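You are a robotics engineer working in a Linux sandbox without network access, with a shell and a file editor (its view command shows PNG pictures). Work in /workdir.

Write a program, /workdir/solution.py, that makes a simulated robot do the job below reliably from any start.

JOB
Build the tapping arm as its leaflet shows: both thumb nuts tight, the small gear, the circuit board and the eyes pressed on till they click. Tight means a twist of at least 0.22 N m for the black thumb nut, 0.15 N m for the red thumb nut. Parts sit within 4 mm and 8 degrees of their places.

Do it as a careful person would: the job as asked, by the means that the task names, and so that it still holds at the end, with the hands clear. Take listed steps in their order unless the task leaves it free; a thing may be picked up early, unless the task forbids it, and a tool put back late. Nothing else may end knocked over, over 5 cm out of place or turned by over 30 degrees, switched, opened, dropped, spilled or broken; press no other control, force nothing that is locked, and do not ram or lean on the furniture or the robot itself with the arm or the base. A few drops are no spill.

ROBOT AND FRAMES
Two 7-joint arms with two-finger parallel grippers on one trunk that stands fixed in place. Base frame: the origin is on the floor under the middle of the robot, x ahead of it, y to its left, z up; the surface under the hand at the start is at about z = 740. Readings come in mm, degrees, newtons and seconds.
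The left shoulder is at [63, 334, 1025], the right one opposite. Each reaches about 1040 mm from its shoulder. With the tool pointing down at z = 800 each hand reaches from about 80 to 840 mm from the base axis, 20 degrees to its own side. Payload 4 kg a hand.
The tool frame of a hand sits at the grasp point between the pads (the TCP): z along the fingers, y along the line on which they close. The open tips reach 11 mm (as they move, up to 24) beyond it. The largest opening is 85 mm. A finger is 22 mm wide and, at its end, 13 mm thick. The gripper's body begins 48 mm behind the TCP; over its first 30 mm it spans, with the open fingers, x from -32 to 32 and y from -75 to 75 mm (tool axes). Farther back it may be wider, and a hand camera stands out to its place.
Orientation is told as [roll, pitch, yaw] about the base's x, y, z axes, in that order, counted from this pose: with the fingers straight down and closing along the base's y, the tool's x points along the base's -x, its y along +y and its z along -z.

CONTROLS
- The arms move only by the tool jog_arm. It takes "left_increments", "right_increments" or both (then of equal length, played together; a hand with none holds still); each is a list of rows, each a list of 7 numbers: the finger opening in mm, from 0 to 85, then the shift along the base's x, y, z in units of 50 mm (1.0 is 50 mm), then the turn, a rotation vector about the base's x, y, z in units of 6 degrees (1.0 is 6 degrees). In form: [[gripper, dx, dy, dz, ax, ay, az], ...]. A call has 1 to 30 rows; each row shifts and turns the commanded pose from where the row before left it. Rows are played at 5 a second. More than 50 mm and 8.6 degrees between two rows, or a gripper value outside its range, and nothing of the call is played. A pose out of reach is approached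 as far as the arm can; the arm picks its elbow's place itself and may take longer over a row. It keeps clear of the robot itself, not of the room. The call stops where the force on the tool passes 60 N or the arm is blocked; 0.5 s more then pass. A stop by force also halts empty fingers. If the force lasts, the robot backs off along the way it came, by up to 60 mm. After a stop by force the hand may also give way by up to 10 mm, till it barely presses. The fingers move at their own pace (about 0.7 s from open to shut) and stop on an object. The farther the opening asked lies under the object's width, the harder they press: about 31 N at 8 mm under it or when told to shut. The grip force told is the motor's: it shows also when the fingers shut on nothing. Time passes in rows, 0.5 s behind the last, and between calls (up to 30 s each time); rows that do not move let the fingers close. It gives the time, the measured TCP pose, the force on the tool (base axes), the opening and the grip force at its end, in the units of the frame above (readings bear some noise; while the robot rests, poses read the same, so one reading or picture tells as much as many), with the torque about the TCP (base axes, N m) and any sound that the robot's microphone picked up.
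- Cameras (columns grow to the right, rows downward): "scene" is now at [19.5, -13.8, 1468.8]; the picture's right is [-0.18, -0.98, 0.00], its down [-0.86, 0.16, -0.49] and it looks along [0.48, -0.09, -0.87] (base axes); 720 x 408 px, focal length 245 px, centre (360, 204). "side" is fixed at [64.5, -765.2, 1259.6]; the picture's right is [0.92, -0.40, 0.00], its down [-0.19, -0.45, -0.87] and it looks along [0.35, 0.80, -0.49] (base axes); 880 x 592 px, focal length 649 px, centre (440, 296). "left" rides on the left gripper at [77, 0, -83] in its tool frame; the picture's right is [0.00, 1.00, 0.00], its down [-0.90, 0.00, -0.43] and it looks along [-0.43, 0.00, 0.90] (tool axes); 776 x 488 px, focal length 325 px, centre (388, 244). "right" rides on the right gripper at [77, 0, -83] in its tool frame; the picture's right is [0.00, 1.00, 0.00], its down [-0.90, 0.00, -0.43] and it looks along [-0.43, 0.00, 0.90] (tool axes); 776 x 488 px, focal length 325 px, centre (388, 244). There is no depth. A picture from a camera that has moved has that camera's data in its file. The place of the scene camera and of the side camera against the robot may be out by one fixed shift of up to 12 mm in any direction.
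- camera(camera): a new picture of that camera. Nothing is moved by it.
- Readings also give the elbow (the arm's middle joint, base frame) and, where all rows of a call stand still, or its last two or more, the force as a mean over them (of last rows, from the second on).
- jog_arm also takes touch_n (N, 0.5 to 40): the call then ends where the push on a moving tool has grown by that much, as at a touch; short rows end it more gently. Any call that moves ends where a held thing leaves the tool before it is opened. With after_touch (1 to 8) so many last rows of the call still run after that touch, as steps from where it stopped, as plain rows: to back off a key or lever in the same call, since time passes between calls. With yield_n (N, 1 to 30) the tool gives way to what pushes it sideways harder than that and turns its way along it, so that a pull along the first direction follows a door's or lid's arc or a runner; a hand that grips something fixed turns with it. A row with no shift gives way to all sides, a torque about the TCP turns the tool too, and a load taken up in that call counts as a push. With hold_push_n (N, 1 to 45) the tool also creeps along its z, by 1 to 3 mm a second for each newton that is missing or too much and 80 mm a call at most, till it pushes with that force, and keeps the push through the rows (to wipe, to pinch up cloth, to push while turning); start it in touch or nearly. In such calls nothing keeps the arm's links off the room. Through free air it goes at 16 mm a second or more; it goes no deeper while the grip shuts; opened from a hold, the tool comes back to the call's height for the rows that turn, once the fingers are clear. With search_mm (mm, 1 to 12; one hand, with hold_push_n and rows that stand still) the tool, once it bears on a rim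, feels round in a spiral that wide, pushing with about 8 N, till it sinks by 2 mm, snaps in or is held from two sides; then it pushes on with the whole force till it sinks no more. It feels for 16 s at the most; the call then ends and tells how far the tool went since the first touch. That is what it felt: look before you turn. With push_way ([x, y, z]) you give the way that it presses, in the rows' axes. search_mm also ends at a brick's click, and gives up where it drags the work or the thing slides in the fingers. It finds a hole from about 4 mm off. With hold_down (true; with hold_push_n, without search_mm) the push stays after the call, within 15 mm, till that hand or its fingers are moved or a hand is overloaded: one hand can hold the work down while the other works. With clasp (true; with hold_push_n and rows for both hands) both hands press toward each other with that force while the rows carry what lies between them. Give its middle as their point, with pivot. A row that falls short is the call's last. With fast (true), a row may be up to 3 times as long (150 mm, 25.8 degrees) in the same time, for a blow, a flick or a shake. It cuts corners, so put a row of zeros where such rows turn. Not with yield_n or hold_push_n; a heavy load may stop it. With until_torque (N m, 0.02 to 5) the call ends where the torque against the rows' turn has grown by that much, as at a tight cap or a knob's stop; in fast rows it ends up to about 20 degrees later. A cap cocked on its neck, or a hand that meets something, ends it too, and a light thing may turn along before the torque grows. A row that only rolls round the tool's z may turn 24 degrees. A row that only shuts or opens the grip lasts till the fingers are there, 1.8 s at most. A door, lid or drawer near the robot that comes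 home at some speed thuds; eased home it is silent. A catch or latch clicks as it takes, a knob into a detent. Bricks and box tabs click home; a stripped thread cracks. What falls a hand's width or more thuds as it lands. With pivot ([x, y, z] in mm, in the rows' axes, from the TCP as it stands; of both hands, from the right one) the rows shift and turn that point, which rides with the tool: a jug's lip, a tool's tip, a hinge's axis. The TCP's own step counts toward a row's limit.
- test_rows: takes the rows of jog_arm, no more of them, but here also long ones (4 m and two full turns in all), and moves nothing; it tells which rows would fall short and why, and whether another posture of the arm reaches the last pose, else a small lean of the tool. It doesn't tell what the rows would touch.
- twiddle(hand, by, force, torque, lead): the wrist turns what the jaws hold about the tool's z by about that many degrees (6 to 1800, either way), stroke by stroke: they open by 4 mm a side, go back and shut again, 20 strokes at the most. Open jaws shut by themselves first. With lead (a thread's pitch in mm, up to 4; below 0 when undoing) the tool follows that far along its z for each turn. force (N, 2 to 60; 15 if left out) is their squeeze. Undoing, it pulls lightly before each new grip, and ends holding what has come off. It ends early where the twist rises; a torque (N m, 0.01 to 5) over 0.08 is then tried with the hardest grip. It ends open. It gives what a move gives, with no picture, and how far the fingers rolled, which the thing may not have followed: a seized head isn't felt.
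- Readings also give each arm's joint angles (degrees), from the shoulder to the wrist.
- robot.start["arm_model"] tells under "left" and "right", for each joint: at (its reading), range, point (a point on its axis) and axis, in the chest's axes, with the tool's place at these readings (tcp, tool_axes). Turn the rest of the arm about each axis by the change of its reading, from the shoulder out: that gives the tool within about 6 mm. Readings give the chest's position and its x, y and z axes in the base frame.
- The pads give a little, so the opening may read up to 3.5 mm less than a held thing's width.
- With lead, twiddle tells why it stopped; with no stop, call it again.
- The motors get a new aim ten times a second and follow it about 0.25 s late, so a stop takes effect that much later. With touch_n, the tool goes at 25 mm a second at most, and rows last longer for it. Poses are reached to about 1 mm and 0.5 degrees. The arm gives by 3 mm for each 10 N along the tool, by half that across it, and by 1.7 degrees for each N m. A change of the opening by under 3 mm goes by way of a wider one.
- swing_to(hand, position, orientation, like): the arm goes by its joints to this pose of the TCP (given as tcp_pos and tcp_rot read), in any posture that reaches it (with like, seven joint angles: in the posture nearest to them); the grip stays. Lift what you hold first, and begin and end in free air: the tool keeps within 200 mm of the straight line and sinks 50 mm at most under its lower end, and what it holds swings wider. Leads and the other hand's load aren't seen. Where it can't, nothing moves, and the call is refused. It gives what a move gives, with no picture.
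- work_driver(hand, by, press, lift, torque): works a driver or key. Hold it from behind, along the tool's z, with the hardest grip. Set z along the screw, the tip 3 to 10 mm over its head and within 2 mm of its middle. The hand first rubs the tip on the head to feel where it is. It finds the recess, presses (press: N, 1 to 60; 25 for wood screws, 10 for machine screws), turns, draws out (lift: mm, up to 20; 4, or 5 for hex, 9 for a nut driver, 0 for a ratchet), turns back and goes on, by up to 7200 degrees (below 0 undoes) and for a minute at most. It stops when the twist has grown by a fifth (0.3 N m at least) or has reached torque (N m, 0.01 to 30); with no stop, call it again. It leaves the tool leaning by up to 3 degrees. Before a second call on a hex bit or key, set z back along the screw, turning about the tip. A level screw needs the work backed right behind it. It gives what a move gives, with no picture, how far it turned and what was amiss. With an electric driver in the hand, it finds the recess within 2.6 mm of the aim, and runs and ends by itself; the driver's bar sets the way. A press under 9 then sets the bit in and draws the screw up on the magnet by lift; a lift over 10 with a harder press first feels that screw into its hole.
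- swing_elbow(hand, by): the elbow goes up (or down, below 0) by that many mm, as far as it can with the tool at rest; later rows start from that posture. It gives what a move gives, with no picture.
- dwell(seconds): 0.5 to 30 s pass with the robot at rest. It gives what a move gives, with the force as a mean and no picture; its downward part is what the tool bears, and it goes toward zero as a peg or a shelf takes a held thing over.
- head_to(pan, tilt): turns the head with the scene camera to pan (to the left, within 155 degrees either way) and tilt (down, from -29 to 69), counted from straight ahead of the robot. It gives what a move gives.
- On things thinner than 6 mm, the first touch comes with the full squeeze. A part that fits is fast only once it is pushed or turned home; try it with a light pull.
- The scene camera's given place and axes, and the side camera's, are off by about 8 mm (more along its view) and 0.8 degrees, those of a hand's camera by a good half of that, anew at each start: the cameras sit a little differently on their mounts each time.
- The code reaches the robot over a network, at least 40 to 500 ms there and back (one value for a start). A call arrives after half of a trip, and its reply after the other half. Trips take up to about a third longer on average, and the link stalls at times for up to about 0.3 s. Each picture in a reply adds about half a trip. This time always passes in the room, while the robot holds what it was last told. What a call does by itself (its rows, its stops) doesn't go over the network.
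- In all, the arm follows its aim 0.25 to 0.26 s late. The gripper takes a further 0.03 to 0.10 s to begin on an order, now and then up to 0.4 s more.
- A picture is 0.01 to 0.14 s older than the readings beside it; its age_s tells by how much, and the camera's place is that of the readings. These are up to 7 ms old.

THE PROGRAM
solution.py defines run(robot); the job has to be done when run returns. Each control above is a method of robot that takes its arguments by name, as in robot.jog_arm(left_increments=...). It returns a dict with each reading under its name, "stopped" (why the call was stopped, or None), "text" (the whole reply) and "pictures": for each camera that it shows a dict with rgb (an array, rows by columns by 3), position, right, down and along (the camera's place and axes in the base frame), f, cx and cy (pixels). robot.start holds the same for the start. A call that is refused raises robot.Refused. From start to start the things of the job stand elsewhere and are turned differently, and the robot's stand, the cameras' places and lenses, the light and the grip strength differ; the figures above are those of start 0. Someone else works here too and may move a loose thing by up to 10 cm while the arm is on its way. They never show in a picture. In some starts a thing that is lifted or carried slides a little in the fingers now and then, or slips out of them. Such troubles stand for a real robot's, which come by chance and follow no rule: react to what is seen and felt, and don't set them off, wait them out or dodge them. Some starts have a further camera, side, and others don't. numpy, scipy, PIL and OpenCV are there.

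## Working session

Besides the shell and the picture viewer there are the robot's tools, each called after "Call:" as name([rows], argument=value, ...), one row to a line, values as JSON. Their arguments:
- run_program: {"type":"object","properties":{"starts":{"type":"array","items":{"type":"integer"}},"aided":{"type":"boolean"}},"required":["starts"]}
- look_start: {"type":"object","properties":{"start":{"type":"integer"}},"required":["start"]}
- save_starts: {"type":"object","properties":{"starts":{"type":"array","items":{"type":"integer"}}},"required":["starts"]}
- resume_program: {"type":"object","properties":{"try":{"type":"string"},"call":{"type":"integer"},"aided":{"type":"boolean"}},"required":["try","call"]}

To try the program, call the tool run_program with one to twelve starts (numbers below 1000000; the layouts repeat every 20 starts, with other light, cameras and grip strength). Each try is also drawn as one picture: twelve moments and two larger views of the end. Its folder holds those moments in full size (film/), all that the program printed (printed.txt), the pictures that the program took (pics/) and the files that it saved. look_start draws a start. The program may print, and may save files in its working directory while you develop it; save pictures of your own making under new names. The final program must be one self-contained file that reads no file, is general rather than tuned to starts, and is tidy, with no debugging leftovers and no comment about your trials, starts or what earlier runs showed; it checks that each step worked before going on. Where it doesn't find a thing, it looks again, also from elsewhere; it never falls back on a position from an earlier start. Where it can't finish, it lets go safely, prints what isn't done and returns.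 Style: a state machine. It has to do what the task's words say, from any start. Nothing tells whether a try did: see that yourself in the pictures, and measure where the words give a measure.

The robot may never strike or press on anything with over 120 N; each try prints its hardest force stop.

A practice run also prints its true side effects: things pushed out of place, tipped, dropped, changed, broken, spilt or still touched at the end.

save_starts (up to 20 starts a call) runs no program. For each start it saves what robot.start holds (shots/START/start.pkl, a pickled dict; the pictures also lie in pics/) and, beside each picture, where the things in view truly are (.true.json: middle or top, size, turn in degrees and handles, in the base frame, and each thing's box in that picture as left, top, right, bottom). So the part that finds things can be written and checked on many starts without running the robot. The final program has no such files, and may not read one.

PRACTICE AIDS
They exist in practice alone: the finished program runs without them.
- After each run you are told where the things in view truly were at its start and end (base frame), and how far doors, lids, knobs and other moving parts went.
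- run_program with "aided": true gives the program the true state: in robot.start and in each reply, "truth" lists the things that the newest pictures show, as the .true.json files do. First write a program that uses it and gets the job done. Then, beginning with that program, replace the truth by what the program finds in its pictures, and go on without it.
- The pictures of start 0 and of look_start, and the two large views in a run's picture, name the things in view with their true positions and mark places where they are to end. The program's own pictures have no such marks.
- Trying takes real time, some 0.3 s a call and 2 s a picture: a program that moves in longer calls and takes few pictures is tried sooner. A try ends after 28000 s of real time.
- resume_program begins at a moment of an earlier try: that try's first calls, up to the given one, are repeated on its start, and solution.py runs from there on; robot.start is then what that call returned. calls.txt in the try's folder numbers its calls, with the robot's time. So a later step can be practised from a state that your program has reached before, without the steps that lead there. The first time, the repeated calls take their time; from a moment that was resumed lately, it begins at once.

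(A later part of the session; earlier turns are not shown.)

```bash
cd /workdir && cat src/40_arm.py src/50_view.py src/55_colour.py
```

```text
# --------------------------------------------------------------------------
# Moving an arm
# --------------------------------------------------------------------------

HOMES = {side: unwound(side, (370, 330 * sign, 1130, 70 * sign, 0)) for side, sign in SIDES.items()}


class Arm:
    """One arm. Every move starts from the measured pose, so no error builds up."""

    def __init__(self, link, side):
        self.link, self.side = link, side
        self.opening = min(85.0, self.width)

    def reading(self, name):
        return self.link.readings[f"{self.side}_{name}"]

    @property
    def width(self):
        return self.reading("width")

    @property
    def tool(self):
        axes = Rotation.from_euler("xyz", self.reading("tcp_rot"), degrees=True).as_matrix()
        return pose(self.reading("tcp_pos"), axes * [-1, 1, -1])

    @property
    def stance(self):
        stance = stance_of(self.tool, 0.0)
        twist = 180 - SIDES[self.side] * self.reading("joint angles")[6]
        return stance_of(self.tool, stance[3] + twist - twist_of(self.side, stance))

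    @property
    def wound_up(self):
        """Whether the arm has drifted far from its elbow-up posture."""
        return np.abs(self.reading("joint angles"))[[0, 2, 4]].max() > 95

    def waypoints(self, stances, pace):
        """Poses along straight legs through the stances; long legs ease in and out."""
        poses, start = [self.tool], self.stance
        for end in stances:
            askew = turn_between(tool_pose(start), poses[-1])
            angle = np.hypot(*(end - start)[3:]) + np.linalg.norm(askew)
            count = max(1, math.ceil(np.linalg.norm((end - start)[:3]) / pace), math.ceil(angle / 7.8))
            eased = pace > 15 and count > 1
            shares = np.cumsum([0.3, 0.7] + [1] * (count - 1) + [0.7, 0.3] if eased else [1] * count)
            for share in shares / shares[-1]:
                stance = start + (end - start) * share
                poses.append(pose(stance[:3], turn(askew * (1 - share)) @ tool_axes(stance)))
            start = end
        return poses[1:]

    def rows(self, poses):
        return [np.r_[self.opening, (b[:3, 3] - a[:3, 3]) / 50, turn_between(a, b) / 6].tolist()
                for a, b in zip([self.tool] + poses, poses)]

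    def reaches(self, stances):
        poses = self.waypoints(stances, 40)
        rows = self.rows(poses[::-math.ceil(len(poses) / 30)][::-1])
        return "fall short" not in self.link.call("test_rows", **{f"{self.side}_increments": rows})["text"]

    def play(self, rows, **options):
        """Plays the rows; tells why they stopped, if they did."""
        for k in range(0, len(rows), 30):
            chunk = [[float(value) for value in row] for row in rows[k:k + 30]]
            stopped = self.link.call("jog_arm", **{f"{self.side}_increments": chunk}, **options)["stopped"]
            if stopped:
                return stopped
        return None

    def still(self, count=1):
        return [[self.opening, 0, 0, 0, 0, 0, 0]] * count

    def move(self, *stances, opening=None, pace=40.0, rest=0, **options):
        if opening is not None:
            self.opening = float(np.clip(opening, 0, 85))
        stopped = self.play(self.rows(self.waypoints(stances, pace)) + self.still(rest), **options)
        error = np.abs(self.stance - stances[-1])
        return stopped or ("the hand fell short" if error[:3].max() > 6 or error[4] > 4 else None)

    def shift(self, by, pace=20.0, **options):
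        """A plain shift that leaves the hand's turn alone."""
        count = max(1, math.ceil(np.linalg.norm(by) / pace))
        return self.play([[self.opening, *np.divide(by, 50 * count), 0, 0, 0]] * count, **options)

    def home_in(self, stance, tolerance=0.4, tries=4, **options):
        """Repeats a small move until the hand stands right, seen from above."""
        for _ in range(tries):
            stopped = self.move(stance, pace=8, **options)
            if stopped or np.hypot(*(self.stance - stance)[:2]) < tolerance:
                return stopped
        return None

    def swing_home(self):
        """From free air into an elbow-up posture in front of the shoulder."""
        x, y, z, yaw, _ = HOMES[self.side].tolist()
        return self.link.call("swing_to", hand=self.side, position=[x, y, z], orientation=[0, 0, wrap(yaw)],
                              like=[0, 0, 0, 90, 0, 90, 110])["stopped"]

    def set_jaws(self, opening):
        self.opening = float(np.clip(opening, 0, 85))
        self.play(self.still(2))

    def push(self, newtons, rows=5, **options):
        return self.play(self.still(rows), hold_push_n=newtons, push_way=[0, 0, -1], **options)


class Link:
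    """The robot, its newest readings, and the sounds that it has heard."""

    def __init__(self, robot):
        self.robot, self.readings, self.sounds = robot, dict(robot.start), []

    @property
    def clicked(self):
        """Whether a part has clicked home, and has not come off since."""
        return [sound for sound in self.sounds if sound in ("snap", "pop")][-1:] == ["snap"]

    def call(self, control, **arguments):
        reply = getattr(self.robot, control)(**arguments)
        self.readings.update(reply)
        self.sounds += re.findall("[a-z]+", str(reply.get("heard") or ""))
        return reply


# --------------------------------------------------------------------------
# Pictures, and fitting shapes to their edges
# --------------------------------------------------------------------------

CAMERA_ON_TOOL = pose(LENS, [[0, -0.9028, -0.43], [1, 0, 0], [0, -0.43, 0.9028]])


class Camera:
    """What is known of one camera: how it is off on its mount, and how wood looks in it."""

    def __init__(self, name):
        self.name, self.mount, self.wood = name, pose(), None


class View:
    """One picture. A hand's camera is placed from the `tool` pose; `opening` is that of its jaws."""

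    def __init__(self, camera, picture, tool=None, opening=None):
        self.camera, self.rgb = camera, np.asarray(picture["rgb"])
        axes = np.array([picture[key] for key in ("right", "down", "along")], float).T
        position = picture["position"] if tool is None else apply(tool, LENS)
        self.given = pose(position, Rotation.from_matrix(axes).as_matrix())
        self.focal, self.centre = float(picture["f"]), np.float32([picture["cx"], picture["cy"]]) - 0.5
        self.size = np.array(self.rgb.shape[1::-1])
        self.open = np.full(self.rgb.shape[:2], 255, np.uint8)
        if tool is not None:
            knuckles = [((-20, 20), (s * (opening / 2 - 5), s * 60), (-70, tip_reach(opening) - 50)) for s in (-1, 1)]
            for limits in finger_boxes(opening) + knuckles:
                corners = apply(inverse(CAMERA_ON_TOOL), list(itertools.product(*limits)))
                corners[:, 2] = np.maximum(corners[:, 2], 5)
                fill(self.open, self.pixels(apply(inverse(camera.mount), corners)), 0)

    @property
    def pose(self):
        return self.given @ self.camera.mount

    @property
    def eye(self):
        return self.pose[:3, 3]

    def slopes(self):
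        soft = cv2.GaussianBlur(np.sqrt(self.rgb + np.float32(6)) * 20, (0, 0), 0.6)
        return [cv2.Scharr(soft, -1, 1 - k, k).astype(np.int16) for k in (0, 1)]

    def colours(self):
        free = cv2.erode(self.open, np.ones((5, 5)))
        return {name: (like * free).astype(np.uint8) for name, like in likenesses(self.rgb, self.camera.wood)}

    def pixels(self, local):
        scale = self.focal / np.maximum(local[..., 2], 1.0)
        return np.stack([local[..., k] * scale + self.centre[k] for k in (0, 1)], -1)

    def project(self, points):
        return self.pixels(apply(inverse(self.pose), points))

    def on_level(self, pixels, z):
        """Where the rays through the pixels meet the height z."""
        pixels = np.asarray(pixels, float)
        rays = np.concatenate([(pixels - self.centre) / self.focal, np.ones_like(pixels[..., :1])], -1)
        rays = rays @ self.pose[:3, :3].T
        return self.eye + rays * (z - self.eye[2]) / np.minimum(rays[..., 2:], -1e-3)

    def shows(self, pixels, border=4):
        """Which pixels lie in the picture and beside the fingers."""
        cell = np.clip(np.rint(pixels), 0, self.size - 1).astype(int)
        inside = ((pixels > border) & (pixels < self.size - 1 - border)).all(-1)
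        return inside & (self.open[cell[..., 1], cell[..., 0]] > 0)

    def nearest_edges(self, pixels, normals, reach):
        """How far along each normal the best edge lies, and how clear it is (0 to 1)."""
        steps = np.arange(-reach - 0.5, reach + 0.51, 0.5)
        grid = (pixels[:, None] + normals[:, None] * steps[:, None]).astype(np.float32)
        slope = sum(cv2.remap(self.slopes[k], grid, None, cv2.INTER_CUBIC) * normals[:, k, None, None]
                    for k in (0, 1))
        slope = np.linalg.norm(slope, axis=2) / 32
        before, at, after = slope[:, :-2], slope[:, 1:-1], slope[:, 2:]
        merit = at * np.exp(-(steps[1:-1] / reach) ** 2) * ((at >= before) & (at >= after))
        best = np.arange(len(pixels)), merit.argmax(1)
        bend = np.minimum((before - 2 * at + after)[best], -1e-6)
        offset = steps[1:-1][best[1]] + 0.25 * np.clip((before - after)[best] / bend, -2, 2)
        return offset, np.clip((at[best] - 1.5) / 5, 0, 1) * (merit[best] > 0)


def fill(image, pixels, value):
    hull = cv2.convexHull(np.rint(np.clip(pixels, -3000, 3000) * 16).astype(np.int32))
    cv2.fillConvexPoly(image, hull, value, shift=4)


def visible_edges(view, shape, T, others):
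    """Points on the shape's edges (its own frame) that the view shows, and their tangents."""
    eye = apply(inverse(T), view.eye)
    points, tangents, beside = shape.edges(eye)
    keep = view.shows(view.project(apply(T, points)))
    keep &= np.linalg.norm(np.cross(unit(points - eye), tangents), axis=1) > 0.3
    keep[keep] = ~shape.hides(beside[keep], eye) & ~hidden(apply(T, beside[keep]), view.eye, others)
    return points[keep], tangents[keep]


def edge_terms(view, points, tangents, T, reach):
    """Offsets and weights of edge points, and how the offsets change with the shape's
    pose and with the camera's mount."""
    to_camera = inverse(view.pose) @ T
    local = apply(to_camera, points)
    pixels = view.pixels(local)
    normals = unit(view.pixels(apply(to_camera, points + 0.1 * tangents)) - pixels)[:, ::-1] * [1, -1]
    offsets, clear = view.nearest_edges(pixels, normals, reach)
    by_point = np.c_[normals, -(normals * local[:, :2]).sum(1) / local[:, 2]] * view.focal / local[:, 2:]
    by_body = by_point @ to_camera[:3, :3]
    rates = np.c_[by_body, np.radians(np.cross(points, by_body)), -by_point, -np.radians(np.cross(local, by_point))]
    return offsets, clear / (1 + (offsets / (0.35 * reach)) ** 2) ** 2, rates


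@dataclasses.dataclass
class Fit:
    """A fitted pose, the share of the edges that were found there, and how far each coordinate is in doubt."""

    pose: np.ndarray
    support: float
    doubt: np.ndarray


def nudges(**spans):
    """All combinations of the values given for the coordinates x, y, z, roll, pitch and yaw."""
    return np.array(list(itertools.product(*(spans.get(key, [0.0]) for key in ("x", "y", "z", "roll", "pitch", "yaw")))))


def fit_edges(views, shape, start, freedom, others=(), axes=np.eye(4), trials=nudges(),
              reaches=(4, 3, 3, 2, 2, 1.5, 1.5), mount_freedom=(0,) * 6):
    """Moves the shape till its edges lie on those in the views, and keeps the best of the trials.
    `freedom` tells how far it may be off in the six coordinates of `axes`, a frame on the shape.
    With `mount_freedom` the camera is adjusted too."""
    sigma, back = np.r_[freedom, mount_freedom], inverse(axes)
    prior = np.diag(1 / np.maximum(sigma, 1e-4) ** 2)
    edges = [(view, *visible_edges(view, shape, start, others)) for view in views]
    edges = [(view, apply(back, p), t @ axes[:3, :3]) for view, p, t in edges if len(p) > 8]
    camera, best = views[0].camera, Fit(start, 0.0, sigma[:6])
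    for trial in trials if edges else ():
        T, moved = nudged(start @ axes, trial), np.r_[trial, np.zeros(6)]
        for reach in reaches:
            offsets, weights, rates = map(np.concatenate, zip(*(edge_terms(*seen, T, reach) for seen in edges)))
            normal = rates.T * weights @ rates + prior
            step = np.linalg.solve(normal, rates.T @ (weights * offsets) - prior @ moved) * (sigma > 0)
            T, moved = nudged(T, step[:6]), moved + step
            if step[6:].any():
                camera.mount = nudged(camera.mount, step[6:])
        if weights.mean() > best.support:
            best = Fit(T @ back, weights.mean(), np.sqrt(np.diag(np.linalg.inv(normal)))[:6])
    return best


# --------------------------------------------------------------------------
# Finding shapes by their colours. A tint is (log red/green, log blue/green,
# log brightness), counted from that of the bench's wood.
# --------------------------------------------------------------------------

USUAL_WOOD, COLOURLESS = np.array([0.28, -0.46]), np.array([-0.15, 0.26])
# The hue's direction from colourless, its tolerance, and the strength from which it counts.
HUES = {"red": (-10, 18, 0.45), "orange": (-54, 11, 0.6), "yellow": (-80, 12, 0.55), "brass": (-75, 12, 0.52),
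        "green": (-135, 22, 0.3), "teal": (178, 20, 0.3), "blue": (118, 24, 0.22), "purple": (60, 20, 0.3),
        "brown": (-50, 16, 0.38), "wood": (-65, 15, 0.235)}


def ramp(values, zero, one):
    return np.clip((values - zero) / (one - zero), 0, 1)


def tints(rgb):
    red, green, blue = cv2.split(np.log(cv2.GaussianBlur(rgb.astype(np.float32), (0, 0), 0.6) + 4))
    return np.dstack([red - green, blue - green, (red + green + blue) / 3])


def learn_wood(views, around, reach):
    """Takes the camera's tint of wood from the bench round a place."""
    steps = np.linspace(-reach, reach, 60)
    points = np.array([(around[0] + x, around[1] + y, TABLE) for x in steps for y in steps])
    found = []
    for view in views:
        pixels = view.project(points)
        found.append(tints(view.rgb)[tuple(np.rint(pixels[view.shows(pixels)]).astype(int).T[::-1])])
    found, wood = np.vstack(found), USUAL_WOOD
    for tolerance in (0.14, 0.1, 0.08, 0.08):
        alike = found[np.linalg.norm(found[:, :2] - wood[:2], axis=1) < tolerance]
        if len(alike) < 30:
            return False
        wood = np.median(alike[alike[:, 2] >= np.percentile(alike[:, 2], 20)], 0)
    views[0].camera.wood = wood
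    return True


def likenesses(rgb, wood):
    """Each colour's name, and how much each pixel looks like it (0 to 1)."""
    tint = tints(rgb) - np.float32(wood + [*COLOURLESS, 0])
    hue, strength, light = np.degrees(np.arctan2(tint[..., 1], tint[..., 0])), np.hypot(tint[..., 0], tint[..., 1]), tint[..., 2]
    for name, (middle, tolerance, least) in HUES.items():
        like = ramp(np.abs(wrap(hue - middle)), 1.5 * tolerance, 0.7 * tolerance) * ramp(strength, 0.8 * least, 1.2 * least)
        if name == "wood":
            like *= ramp(light, -0.7, -0.3)
            yield "paper", 1 - like
        yield name, like
    yield "black", ramp(light, 0.15, -0.55) * ramp(strength + 0.25 * np.minimum(light + 0.8, 0), 0.3, 0.17)
    yield "steel", ramp(strength, 0.65, 0.45)
    yield "white", ramp(strength, 0.25, 0.14) * ramp(light, -0.8, -0.3)
    yield "grey", ramp(strength, 0.25, 0.14) * ramp(light, -1.3, -0.8) * ramp(light, 0.25, 0.05)


def painted_probes(view, shape, T, others):
    """Points on and round the shape's outline in the view. Gives (colour, points, weight) for each
    of its colours and, with a weight below zero, for the rim in which its main colour has to end."""
    corners = [apply(T, solid.corners) for solid in shape.solids]
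    to_camera = inverse(view.pose)
    if apply(to_camera, np.vstack(corners))[:, 2].min() < 25:
        return []
    pixels = [view.pixels(apply(to_camera, c)) for c in corners]
    low, high = np.vstack(pixels).min(0), np.vstack(pixels).max(0)
    pitch = max(0.7, math.sqrt(np.prod(high - low)) / 22)
    low, size = low - 6 * pitch, np.minimum((high - low) / pitch + 13, 200).astype(int)
    colours = list(dict.fromkeys(solid.colour for solid in shape.solids))
    fine = np.zeros(4 * size[::-1], np.uint8)
    for k in np.argsort([c[:, 2].max() for c in corners]):
        fill(fine, (pixels[k] - low) * 4 / pitch, 1 + colours.index(shape.solids[k].colour))
    label = fine[::4, ::4].copy()
    gap = cv2.distanceTransform((fine == 0).astype(np.uint8), cv2.DIST_L2, 3)[::4, ::4] / 4 - 1 / pitch
    label[(gap > 0) & (gap <= 3)] = 255
    cells = np.argwhere(label)
    points = view.on_level(low + pitch * cells[:, ::-1], apply(T, shape.solids[0].centre)[2])
    label, free = label[tuple(cells.T)], ~hidden(points, view.eye, others)
    shares = np.sqrt(np.bincount(label, minlength=256)[1:len(colours) + 1])
    groups = [(k + 1, colour, share) for k, (colour, share) in enumerate(zip(colours, shares / shares.sum()))]
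    return [(colour, points[(label == k) & free], share / (label == k).sum())
            for k, colour, share in groups + [(255, colours[0], -1.0)] if (label == k).any()]


def border_probes(view, shape, T, others):
    """The like for a large flat sheet: points just within and just beyond its border."""
    points, _, outward = along_outline(shape.solids[0].outline(), 0, 15)
    free = ~hidden(apply(T, points), view.eye, others)
    return [(shape.solids[0].colour, apply(T, np.vstack([(points - side * gap * outward)[free] for gap in (2, 6, 13)])),
             side / (3 * len(points))) for side in (1, -1)]


def sample(image, pixels):
    return cv2.remap(image, pixels.astype(np.float32), None, cv2.INTER_LINEAR) / np.float32(255)


def agreement(views, shape, T, shifts, others, probes):
    """For each shift of the shape: how well the colours agree, and the share that is in sight."""
    gain, seen = np.zeros((2, len(shifts))), np.zeros((2, len(shifts)))
    for view in views:
        to_camera = inverse(view.pose)
        moves = (shifts @ to_camera[:3, :3].T).astype(np.float32)[:, None]
        for colour, points, weight in probes(view, shape, T, others):
            if len(points):
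                pixels = view.pixels(apply(to_camera, points).astype(np.float32) + moves)
                gain[int(weight < 0)] += weight * sample(view.colours[colour], pixels).sum(1)
                seen[int(weight < 0)] += abs(weight) * sample(view.open, pixels).sum(1)
    return (gain / np.maximum(seen, 0.4)).sum(0), seen[0]


def verdict(views, shape, T, others=()):
    """The agreement of colours with the shape just there, and the share of it that is in sight."""
    score, seen = agreement(views, shape, T, np.zeros((1, 3)), others, painted_probes)
    return score[0], seen[0]


def turned(T, angle):
    return pose(T[:3, 3], pose(yaw=angle)[:3, :3] @ T[:3, :3])


def match(views, shape, guess, reach, swing, others=(), depth=False, probes=painted_probes):
    """The best agreement of colours within `reach` mm and `swing` degrees of the guess, and its
    pose. With `depth` the shape may also come nearer to the camera or go farther from it."""
    step = min(15.0, 400 / shape.radius)
    grid = np.array([(x, y, 0) for x in np.linspace(-1, 1, 9) for y in np.linspace(-1, 1, 9)])
    if depth:
        grid = np.vstack([grid + k * unit(views[0].eye - guess[:3, 3]) for k in (0, -0.3, 0.3, -0.6, 0.6)])
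    while True:
        options, count = [], math.ceil(swing / step - 0.01)
        for angle in step * np.arange(-count, count + 1):
            scores, _ = agreement(views, shape, turned(guess, angle), reach * grid, others, probes)
            options.append((scores.max(), shifted(turned(guess, angle), reach * grid[scores.argmax()])))
        score, guess = max(options, key=lambda option: option[0])
        if reach < 4:
            return score, guess
        reach, swing, step = reach / 3, min(swing, 0.8 * step), step / 2.5


def patches(views, shape, z, low, high, count, screens=()):
    """Places at height z, between two corners, where the shape's main colour stands out most."""
    main = shape.solids[0]
    cell = main.half[:2].min() / 3
    xs, ys = (np.arange(a, b, cell) for a, b in zip(low, high))
    grid = np.stack(np.broadcast_arrays(xs[:, None], ys, z + main.centre[2] + main.half[2] / 2), -1)
    plan, seen = np.zeros((2, len(xs), len(ys)), np.float32)
    for view in views:
        pixels, free = view.project(grid), np.ones_like(view.open)
        for screen, T in screens:
            corners = apply(inverse(view.pose) @ T, screen.corners)
            fill(free, view.pixels(corners), 0)
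        plan += sample(view.colours[main.colour] * free, pixels)
        seen += sample(view.open * free, pixels)
    plan /= np.maximum(seen, 1)
    wide = shape.radius / cell + 1
    steps = np.arange(-int(wide) - 3, int(wide) + 4)
    far = np.hypot(steps[:, None], steps)
    core, rim = np.exp(-far / 3) * (far < wide - 1), (far > wide) & (far < wide + 3)
    standing_out = cv2.filter2D(plan, -1, core / core.sum() - 1.6 * rim / rim.sum(), borderType=cv2.BORDER_REPLICATE)
    places = []
    while len(places) < count and standing_out.max() > 0.08:
        i, j = np.unravel_index(standing_out.argmax(), plan.shape)
        places.append(pose((xs[i], ys[j], z)))
        cv2.circle(standing_out, (int(j), int(i)), int(1.5 * wide), 0, -1)
    return places


def best_views(views, shape, T, others, count):
    """The views that show the place most fully and from nearest."""
    merits = [verdict([view], shape, T, others)[1] for view in views]
    order = np.argsort([-merit * (1 - np.linalg.norm(view.eye - T[:3, 3]) / 2000) for merit, view in zip(merits, views)])
    return [views[k] for k in order[:count] if merits[k] > 0.3]
```

```bash
cd /workdir && cat src/57_fallen.py src/58_place.py
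```

```text
# --------------------------------------------------------------------------
# Finding a part that has fallen, and may lie anyhow and on anything
# --------------------------------------------------------------------------

SHADES = ("white", "black", "steel", "grey", "paper")


def blurred(image, pixels):
    return cv2.GaussianBlur(np.float32(image), (0, 0), pixels)


def render(view, bodies, bench):
    """For each pixel the depth of the known bodies, and the name of their colour."""
    ground = view.on_level(np.stack(np.meshgrid(*(np.arange(0, n, 2) for n in view.size)), -1) + 0.5, TABLE)
    on_bench = BENCH.distance(apply(inverse(bench), ground)) < 1
    colours, share = np.where(on_bench, "wood", "paper").astype("U6"), np.zeros(on_bench.shape)
    for shape, T in bodies:
        for solid in shape.solids:
            pixels = np.clip(view.project(apply(T, solid.corners)) / 2, 0, view.size / 2).astype(int)
            window = tuple(slice(a, b + 1) for a, b in zip(pixels.min(0)[::-1], pixels.max(0)[::-1]))
            points = apply(inverse(T), ground[window].reshape(-1, 3))
            covered = solid.covers(points, apply(inverse(T), view.eye)).reshape(share[window].shape)
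            colours[window][covered > share[window]] = solid.colour
            share[window] = np.maximum(share[window], covered)
    depth = np.float32(apply(inverse(view.pose), ground)[..., 2] * (1 - share))
    return [image.repeat(2, 0).repeat(2, 1)[:view.size[1], :view.size[0]] for image in (depth, colours)]


class Clues:
    """The colours and the edges in a view that the known bodies do not account for."""

    def __init__(self, view, shape, bodies, bench):
        self.view, self.shape, self.to_camera = view, shape, np.float32(inverse(view.pose))
        depth, expected = render(view, bodies, bench)
        self.depth = np.ascontiguousarray(depth)
        edges = self.strange_edges(bodies, expected)
        self.edges = {blur: blurred(edges, blur) * blur * 2.5 for blur in (3, 1.5)}
        self.colours = self.strange_colours(expected, blurred(np.linalg.norm(edges, axis=2), 7))

    def strange_edges(self, bodies, expected):
        """At each pixel on an edge, twice the edge's angle as a vector."""
        view = self.view
        across, down = (np.float32(slope) / 32 for slope in view.slopes)
        way = (across + 1j * down) ** 2
        steep, way = np.sqrt(np.abs(way).sum(2)), way.sum(2)
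        free = np.uint8((cv2.Canny(*view.slopes, 50, 80) > 0) & (cv2.erode(view.open, np.ones((7, 7))) > 0) & (expected != "paper"))
        way = free * ramp(steep, 1.5, 5) * way / np.maximum(np.abs(way), 1e-6)
        known = np.zeros(way.shape, np.uint8)
        for shape, T in bodies:
            for pixel in view.project(apply(T, visible_edges(view, shape, T, [body for body in bodies if body[1] is not T])[0])):
                cv2.circle(known, np.rint(pixel).astype(int), 2, 1, -1)
        return np.dstack([way.real, way.imag]) * (1 - 0.8 * known[..., None])

    def strange_colours(self, expected, busy):
        """For each colour of the shape, how much each pixel speaks for it. On the plate, white
        is told by being lighter and black by being busy with edges."""
        view, plate = self.view, (expected == "grey") & (self.view.open > 0)
        tint = tints(view.rgb) - np.float32(view.camera.wood + [*COLOURLESS, 0])
        colourless = ramp(np.hypot(tint[..., 0], tint[..., 1]), 0.3, 0.17)
        light = tint[..., 2] - (np.median(tint[plate, 2]) if plate.any() else 0)
        light -= blurred(np.clip(light, -0.4, 0.05) * plate, 20) / np.maximum(blurred(plate, 20), 0.05)
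        on_plate = {"white": 0.2 + 0.8 * ramp(light, 0.1, 0.4),
                    "black": (0.3 + 0.5 * ramp(busy, 0.02, 0.09)) * ramp(light, 0.45, 0.2)}
        maps = {}
        for colour in dict.fromkeys(solid.colour for solid in self.shape.solids):
            like = colourless if colour == "steel" else view.colours[colour] / 255
            if colour in on_plate:
                like = np.where(plate, on_plate[colour] * colourless, like)
            same = SHADES if colour == "steel" else (colour, "steel", "paper") if colour in SHADES else (colour,)
            accounted = cv2.dilate(np.uint8(np.isin(expected, same)), np.ones((7, 7)))
            maps[colour] = np.float32(np.minimum(1.6 * like - 0.6, 1.0 - accounted) * (view.open > 0))
        return maps

    def read(self, image, local):
        """The image's values at points (camera frame, two axes of them), and which of them are not hidden."""
        pixels = self.view.pixels(local)
        in_front = local[..., 2] < cv2.remap(self.depth, pixels, None, cv2.INTER_NEAREST) + 4
        return cv2.remap(image, pixels, None, cv2.INTER_LINEAR), in_front

    def votes(self, grid):
        """How much of the shape's main colour shows round each point of the grid."""
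        main = self.shape.solids[0]
        blur = 0.5 * np.median(main.half) * self.view.focal / np.linalg.norm(self.view.eye - grid.mean((0, 1)))
        return np.multiply(*self.read(blurred(np.maximum(self.colours[main.colour], 0), blur),
                                      np.float32(apply(self.to_camera, grid))))

    def merits(self, poses, distance, blur):
        """How well each pose of the shape suits the colours, and the edges. Seen from that
        distance, a shape that suits them fully gets about 1 for each."""
        T = self.to_camera @ np.float32(poses)
        axes, place = T[:, :3, :3].transpose(0, 2, 1).copy(), T[:, None, :3, 3]
        eye = -(place @ T[:, :3, :3])[:, 0]
        points, normals, colours = self.shape.surface
        by_colour = 0
        for colour in np.unique(colours):
            local = points[colours == colour] @ axes + place
            area = np.maximum(unit(eye) @ normals[colours == colour].T, 0) * (distance / local[..., 2]) ** 2
            by_colour += (np.multiply(*self.read(self.colours[colour], local)) * area).sum(1) * 4 / len(points)
        points, tangents, *faces, round_ = self.shape.wires
        one, other = (eye @ normals.T > (normals * points).sum(1) for normals in faces)
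        seen = np.where(round_, one ^ other, one | other)
        local, along = points @ axes + place, tangents @ axes
        x, y = (along[..., k] * local[..., 2] - local[..., k] * along[..., 2] for k in (0, 1))
        way, in_front = self.read(self.edges[blur], local)
        agree = (way[..., 0] * (y * y - x * x) - way[..., 1] * 2 * x * y) / (x * x + y * y + (0.3 * distance) ** 2)
        return by_colour, (np.clip(agree, -0.3, 1) * (seen & in_front)).sum(1) / np.maximum(seen.sum(1), 1)


def heaps(clues, around, relief, count):
    """The middles of the places near `around` where the views agree on the shape's main colour."""
    shape, steps = clues[0].shape, np.arange(-220, 221, 4.0)
    size = np.linalg.norm(shape.high - shape.low) / 2
    plan = np.stack(np.meshgrid(around[0] + steps, around[1] + steps), -1).reshape(-1, 2)
    grid = np.stack([np.c_[plan, np.full(len(plan), z)] for z in TABLE + np.arange(5, 112, 5)])
    votes = np.prod([each.votes(grid) + 0.15 for each in clues], 0) ** (1 / len(clues)) - 0.15
    votes[grid[..., 2] > np.maximum(relief.heights(grid, 20), TABLE) + min(size, 45)] = 0
    grid, votes, found = grid[votes > 0.05], votes[votes > 0.05], []
    while len(found) < count and len(votes):
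        middle = peak = grid[votes.argmax()]
        for _ in range(4):
            near = np.linalg.norm(grid - middle, axis=1) < size
            middle = np.average(grid[near], 0, votes[near] ** 4)
        found.append((votes.max(), middle))
        keep = ~near & (np.linalg.norm(grid - peak, axis=1) > size)
        grid, votes = grid[keep], votes[keep]
    return [middle for strength, middle in found if strength > 0.4 * found[0][0]]


def likely_poses(clues, middle):
    """Poses round the middle that suit the clues, the best first, and their merits. Random
    poses are improved by ever smaller random steps, and ever fewer of them are kept."""
    shape, chance = clues[0].shape, np.random.default_rng(0)
    points, _, colours = shape.surface
    pivot, stride = points[colours == shape.solids[0].colour].mean(0), 2 + shape.radius / 12

    def posed(turns, places):
        poses = np.tile(np.eye(4), (len(places), 1, 1))
        poses[:, :3, :3], poses[:, :3, 3] = turns, places - turns @ pivot
        return poses

    def merits(poses, blur):
        sunk = TABLE - (poses[:, 2, :3] @ shape.corners[::3].T + poses[:, 2, 3:]).min(1)
        found = [each.merits(poses, np.linalg.norm(each.view.eye - middle), blur) for each in clues]
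        return [1, 2.5] @ np.mean(found, 0) - 0.05 * np.maximum(sunk - 1, 0)

    tilts = chance.choice([0, 0, 90, 180], 2400) + chance.normal(size=2400) * chance.choice([4, 20, 45], 2400)
    spins = chance.uniform(0, 360, (2, 2400))
    turns = Rotation.from_euler("zyz", np.c_[spins[0], tilts, spins[1]], degrees=True).as_matrix()
    places = middle + stride * chance.normal(size=(2400, 3)) * [1, 1, 2]
    scores = merits(posed(turns, places), 3)
    for spread, kept in zip(np.geomspace(1, 0.12, 18), np.geomspace(120, 12, 18).astype(int)):
        best = np.argsort(-scores)[:kept]
        tries = spread * chance.normal(size=(kept, 14, 6)) * (chance.random((kept, 14, 6)) < 0.5)
        tries[:, 0] = 0
        turns = (turn(14 * tries[..., 3:].reshape(-1, 3)).reshape(-1, 14, 3, 3) @ turns[best, None]).reshape(-1, 3, 3)
        places = (places[best, None] + stride * tries[..., :3] * [1, 1, 2]).reshape(-1, 3)
        scores = merits(posed(turns, places), 3 if spread > 0.3 else 1.5)
        best = scores.reshape(-1, 14).argmax(1) + 14 * np.arange(kept)
        turns, places, scores = turns[best], places[best], scores[best]
    return posed(turns, places)[np.argsort(-scores)], -np.sort(-scores)


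# --------------------------------------------------------------------------
# What is known of the workplace, and how pictures add to it
# --------------------------------------------------------------------------

LIKELY, CLEAR = 0.45, 0.22
ON_A_LEVEL = (3, 3, 0, 0, 0, 5)
UNKNOWN_THINGS = Shape([box(BENCH_DEPTH + 40, 1500, 0, 100, "wood", (BENCH_DEPTH / 2, -730))])
PLATE_ONLY = Shape(BASE.solids[:1])


class Part:
    """A part of the kit. Its pose is None while it is not known where it is."""

    def __init__(self, step):
        self.step, self.name, self.kind = step, step.name, KINDS[step.name]
        self.shape, self.colour = self.kind.shape, self.kind.shape.solids[0].colour
        self.pose = self.lead = None
        self.fitted, self.refuted, self.failures = False, [], []
        # The tapper waits in a block: how deep it is in there, and the height of its underside.
        self.socket, self.foot = (35, TABLE + 5) if self.name == "tapper" else (0, TABLE)

    def lose(self):
        """It is not where it was; that place is the lead for the search."""
        self.lead, self.pose = np.r_[self.pose[:2, 3], TABLE], None
        self.refuted.append(self.lead[:2])


class Workplace:
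    def __init__(self):
        self.bench = self.leaflet = self.base = self.block = None
        self.parts = [Part(step) for step in STEPS]
        self.rough = True

    def part(self, name):
        return next(part for part in self.parts if part.name == name)

    def seat(self, part):
        """The upright pose of a part under the mouth of its guide."""
        step, height = part.step, TABLE
        parent = self.base if step.parent == "base" else self.part(step.parent).pose
        mouth = parent @ shifted(step.seat, (0, 0, step.entry))
        while step.parent != "base":
            height, step = height + step.seat[2, 3], self.part(step.parent).step
        return pose((*mouth[:2, 3], height + step.seat[2, 3]), yaw=yaw_of(mouth))

    def things(self, *without):
        """Shapes and poses of the loose things on the bench."""
        found = [(part.shape, part.pose) for part in self.parts] + [(BASE, self.base), (BLOCK, self.block)]
        return [(shape, T) for shape, T in found if T is not None and not any(T is other for other in without)]

    @property
    def face(self):
        return FACE, self.leaflet @ FACE_ON_LEAFLET

    def screens(self, *without):
        """All that may hide something from a camera."""
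        return self.things(*without) + [self.face]

    def relief(self, *without):
        bodies = self.things(*without) + [(SURROUNDINGS, self.bench), (LEAFLET, self.leaflet)]
        if self.rough:
            bodies += [(LEAFLET, shifted(self.leaflet, (-20, y, 0))) for y in (-20, 20)]
        if self.rough or self.part("tapper").pose is None:
            bodies.append((UNKNOWN_THINGS, self.bench))
        return Relief(bodies)

    def move_base(self, T):
        for part in self.parts:
            if part.fitted:
                part.pose = T @ inverse(self.base) @ part.pose
        self.base = T

    def read_overview(self, view):
        """Finds base, bench and leaflet roughly, in a picture of the whole bench."""
        if not learn_wood([view], (500, 0), 330):
            return False
        found = [match([view], BASE, T, 45, 180) for T in patches([view], BASE, TABLE, (150, -500), (950, 500), 3)]
        base_score, base = max(found, key=lambda option: option[0], default=(0, None))
        if base_score < 0.6:
            return False
        _, bench = match([view], BENCH, pose(base[:3, 3] + [-200, 400, 0]), 300, 0)
        bench_score, bench = match([view], BENCH, bench, 40, 0, probes=border_probes)
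        behind_base = shifted(bench, (385, -380, 0)) @ FACE_ON_LEAFLET
        face_score, face = match([view], FACE, behind_base, 35, 6, [(BASE, base)], probes=border_probes)
        self.base, self.bench, self.leaflet = base, bench, face @ inverse(FACE_ON_LEAFLET)
        return min(bench_score, face_score) > 0.2

    def calibrate(self, views):
        """Finds the base and the camera's place on its mount, from one hand's pictures of the base."""
        camera, guess, corners = views[0].camera, self.base, BASE.solids[0].corners[4:]
        camera.mount = pose()
        if not learn_wood(views, guess[:2, 3], 250):
            return False
        views = [view for view in views if verdict([view], BASE, guess)[1] > 0.5]
        found = [(view, *match([view], BASE, guess, 36, 5, depth=True)) for view in views]
        found = [(view, view.project(apply(T, corners))) for view, score, T in found if score > LIKELY]
        if len(found) < 3:
            return False

        def misfit(x):
            camera.mount = nudged(pose(), x[6:])
            errors = [view.project(apply(nudged(guess, x[:6]), corners)) - pixels for view, pixels in found]
            return np.r_[np.ravel(errors) / 2, x / [30, 30, 1e-3, 1e-3, 1e-3, 5, 5, 5, 8, 0.6, 0.6, 0.6]]

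        x = np.zeros(12)
        for _ in range(3):
            rates = np.array([misfit(x + step) - misfit(x) for step in 1e-3 * np.eye(12)]).T / 1e-3
            x = x - np.linalg.lstsq(rates, misfit(x), rcond=None)[0]
        camera.mount = nudged(pose(), x[6:])
        fit = fit_edges([view for view, _ in found], BASE, nudged(guess, x[:6]), (3, 3, 0, 0, 0, 1),
                        reaches=(6, 5, 4, 4, 3, 3, 2, 2, 2, 1.5, 1.5, 1.5), mount_freedom=(4, 4, 8, 0.5, 0.5, 0.5))
        if fit.support < CLEAR:
            return False
        if self.rough:
            shift = fit.pose[:3, 3] - guess[:3, 3]
            self.bench, self.leaflet = shifted(self.bench, shift), shifted(self.leaflet, shift)
        self.base = fit.pose
        return True

    def read_room(self, views):
        """Finds leaflet and bench exactly."""
        others = [(BASE, self.base)]
        face_score, face = match(views, *self.face, 25, 3, others, probes=border_probes)
        bench_score, bench = match(views, BENCH, self.bench, 30, 0, others + [(FACE, face)], probes=border_probes)
        if min(face_score, bench_score) > 0.3:
            self.leaflet, self.bench, self.rough = face @ inverse(FACE_ON_LEAFLET), bench, False
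        return not self.rough

    def candidates(self, views, part):
        """Scores and poses of what might be that part."""
        shape, others, corner = part.shape, self.screens(), self.bench[:2, 3]
        screens = [self.face, (PLATE_ONLY, self.base)]
        count = 7 if part.colour in ("white", "black") else 4
        for guess in patches(views, shape, part.foot, corner + [0, -980], corner + [BENCH_DEPTH, 0], count, screens):
            best = best_views(views, shape, guess, others, 3)
            if best:
                score, T = match(best[:1], shape, guess, 0.6 * shape.radius + 5, part.kind.period / 2, others)
                score = score > 0.3 and np.mean([match([view], shape, T, 3.9, 0, others)[0] for view in best])
                if score > 0.3:
                    fit = fit_lying(best[0], part.kind, T, others)
                    yield math.sqrt(score * fit.support), fit.pose

    def identify(self, views):
        """Looks for the parts whose places are not known. No two of them get the same place."""
        missing = [part for part in self.parts if part.pose is None]
        places, options = [], {}
        for name, part in {part.name: part for part in missing}.items():
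            for score, T in self.candidates(views, part):
                if score < 0.4 or any(shape.distance(apply(inverse(P), apply(T, part.shape.middle))) < 2
                                         for shape, P in self.things(self.block)):
                    continue
                near = [np.linalg.norm(T[:2, 3] - place) < 12 for place in places]
                if not any(near):
                    places.append(T[:2, 3])
                key = name, (near + [True]).index(True)
                score *= 0.7 ** sum(np.linalg.norm(T[:2, 3] - place) < 8 for place in part.refuted)
                options[key] = max(options.get(key, (0, None)), (score, T), key=lambda option: option[0])
        table = np.array([[options.get((part.name, k), (0,))[0] for k in range(len(places))] for part in missing])
        for row, column in zip(*linear_sum_assignment(table.reshape(len(missing), len(places)), maximize=True)):
            if table[row, column] > 0:
                missing[row].pose, missing[row].lead = options[missing[row].name, column][1], None
        tapper = self.part("tapper")
        if tapper in missing and tapper.pose is not None:
            self.block = match(views, BLOCK, pose((*tapper.pose[:2, 3], TABLE)), 2, 45, self.screens(self.block))[1]

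    def review(self, view):
        """Notes the loose parts that are gone from where the view shows their places."""
        for part in self.parts:
            if part.pose is not None and not part.fitted:
                others = self.screens(part.pose, self.block)
                near = np.linalg.norm(view.eye - part.pose[:3, 3]) < 260
                if near and verdict([view], part.shape, part.pose, others)[1] > 0.9:
                    if match([view], part.shape, part.pose, 4.5, 0, others)[0] < 0.15:
                        part.lose()

    def pinpoint(self, view, part):
        """Measures a loose part in a picture from close by. False if it is not about where it was."""
        others = self.screens(part.pose, self.block)
        score, T = match([view], part.shape, part.pose, 10, 12 if part.kind.period else 0, others)
        twins = [twin for twin in self.parts
                 if twin is not part and twin.colour == part.colour and twin.kind.teeth and part.kind.teeth]
        fit, *rivals = (fit_lying(view, each.kind, T, others) for each in [part] + twins)
        if score > 0.3 and fit.support > max([CLEAR] + [rival.support for rival in rivals]):
            part.pose = fit.pose
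            return True
        for each in [part] + twins if score > 0.3 else [part]:
            if each.pose is not None and not each.fitted:
                each.lose()
        return False

    def track_base(self, view):
        """Brings the base's pose up to date from a picture from close by."""
        firm = [(BASE, self.base)] + [(part.shape, part.pose) for part in self.parts
                                      if part.fitted and part.step.parent == "base" and not part.kind.teeth]
        whole = Assembly([(shape, inverse(self.base) @ T) for shape, T in firm])
        fit = fit_edges([view], whole, self.base, (2, 2, 0, 0, 0, 1), self.screens(*(T for _, T in firm)),
                        trials=nudges(x=(0, -3, 3), y=(0, -3, 3)), reaches=(6, 4, 3, 2, 2, 1.5, 1.5))
        if fit.support > 0.25:
            self.move_base(fit.pose)
        return fit.support > 0.25

    def find_base(self, view):
        """The like from farther off, for a base that has been moved."""
        before = self.base
        score, T = match([view], BASE, before, 130, 45, [self.face])
        self.move_base(T)
        if score > 0.3 and self.track_base(view):
            return True
        self.move_base(before)
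        return False

    def track_fitted(self, view, part):
        """The like for a part that has been put on; the forearm may swing and droop, the tapper lean."""
        axes, freedom, trials = pose(), (1.5, 1.5, 0.2, 0, 0, 3), nudges(yaw=tooth_turns(part.kind))
        if part.name == "forearm":
            axes, freedom = pose((-37.5, 0, 7)), (0.5, 0.5, 0.5, 1, 3, 6)
            trials = nudges(yaw=(0, -2, 2, -4, 4, -7, 7), pitch=(0, 3, -3))
        elif part.name == "tapper":
            axes, freedom, trials = pose((0, 0, 60)), (2, 2, 0.5, 3, 3, 0), nudges(x=(0, -2, 2), y=(0, -2, 2))
        others = self.screens(part.pose)
        fit = fit_edges([view], part.shape, part.pose, freedom, others, axes, trials)
        found = fit.support + 0.2 * verdict([view], part.shape, fit.pose, others)[0] > 0.32
        if found:
            part.pose = fit.pose
        return found

    def track_held(self, view, part, tool, grip):
        """The like for the part in the jaws. False if it has slid down between the pads, or is not seen there."""
        starts = [shifted(part.pose, (0, 0, -slide)) for slide in (0, 6, 9, 12)]
        freedom, pinch = (1, 0.3, 0.5, 0.5, 2, 10 if part.kind.teeth else 1), (0, 0, tip_reach(grip.width) - 8)
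        fits = [fit_edges([view], part.shape, T, freedom, (), inverse(T) @ tool @ pose(pinch),
                          nudges(x=(0, -2, 2), yaw=tooth_turns(part.kind))) for T in starts]
        best = max(fits, key=lambda fit: fit.support)
        if best.support > CLEAR:
            part.pose = best.pose
        return best.support > CLEAR and best is fits[0]


def tooth_turns(kind):
    """Turns that between them bring a toothed outline near to any position of its teeth."""
    return list(np.linspace(-180, 180, 4, endpoint=False) / kind.teeth) if kind.teeth else [0.0]


def fit_lying(view, kind, T, others):
    """The best fit of a part that lies about at T, whichever way round."""
    turns = tooth_turns(kind) + ([180] if kind.period == 360 else [])
    trials = nudges(x=(0, -1.5, 1.5), y=(0, -1.5, 1.5))
    return max((fit_edges([view], kind.shape, turned(T, turn_), ON_A_LEVEL, others, trials=trials) for turn_ in turns),
               key=lambda fit: fit.support)
```

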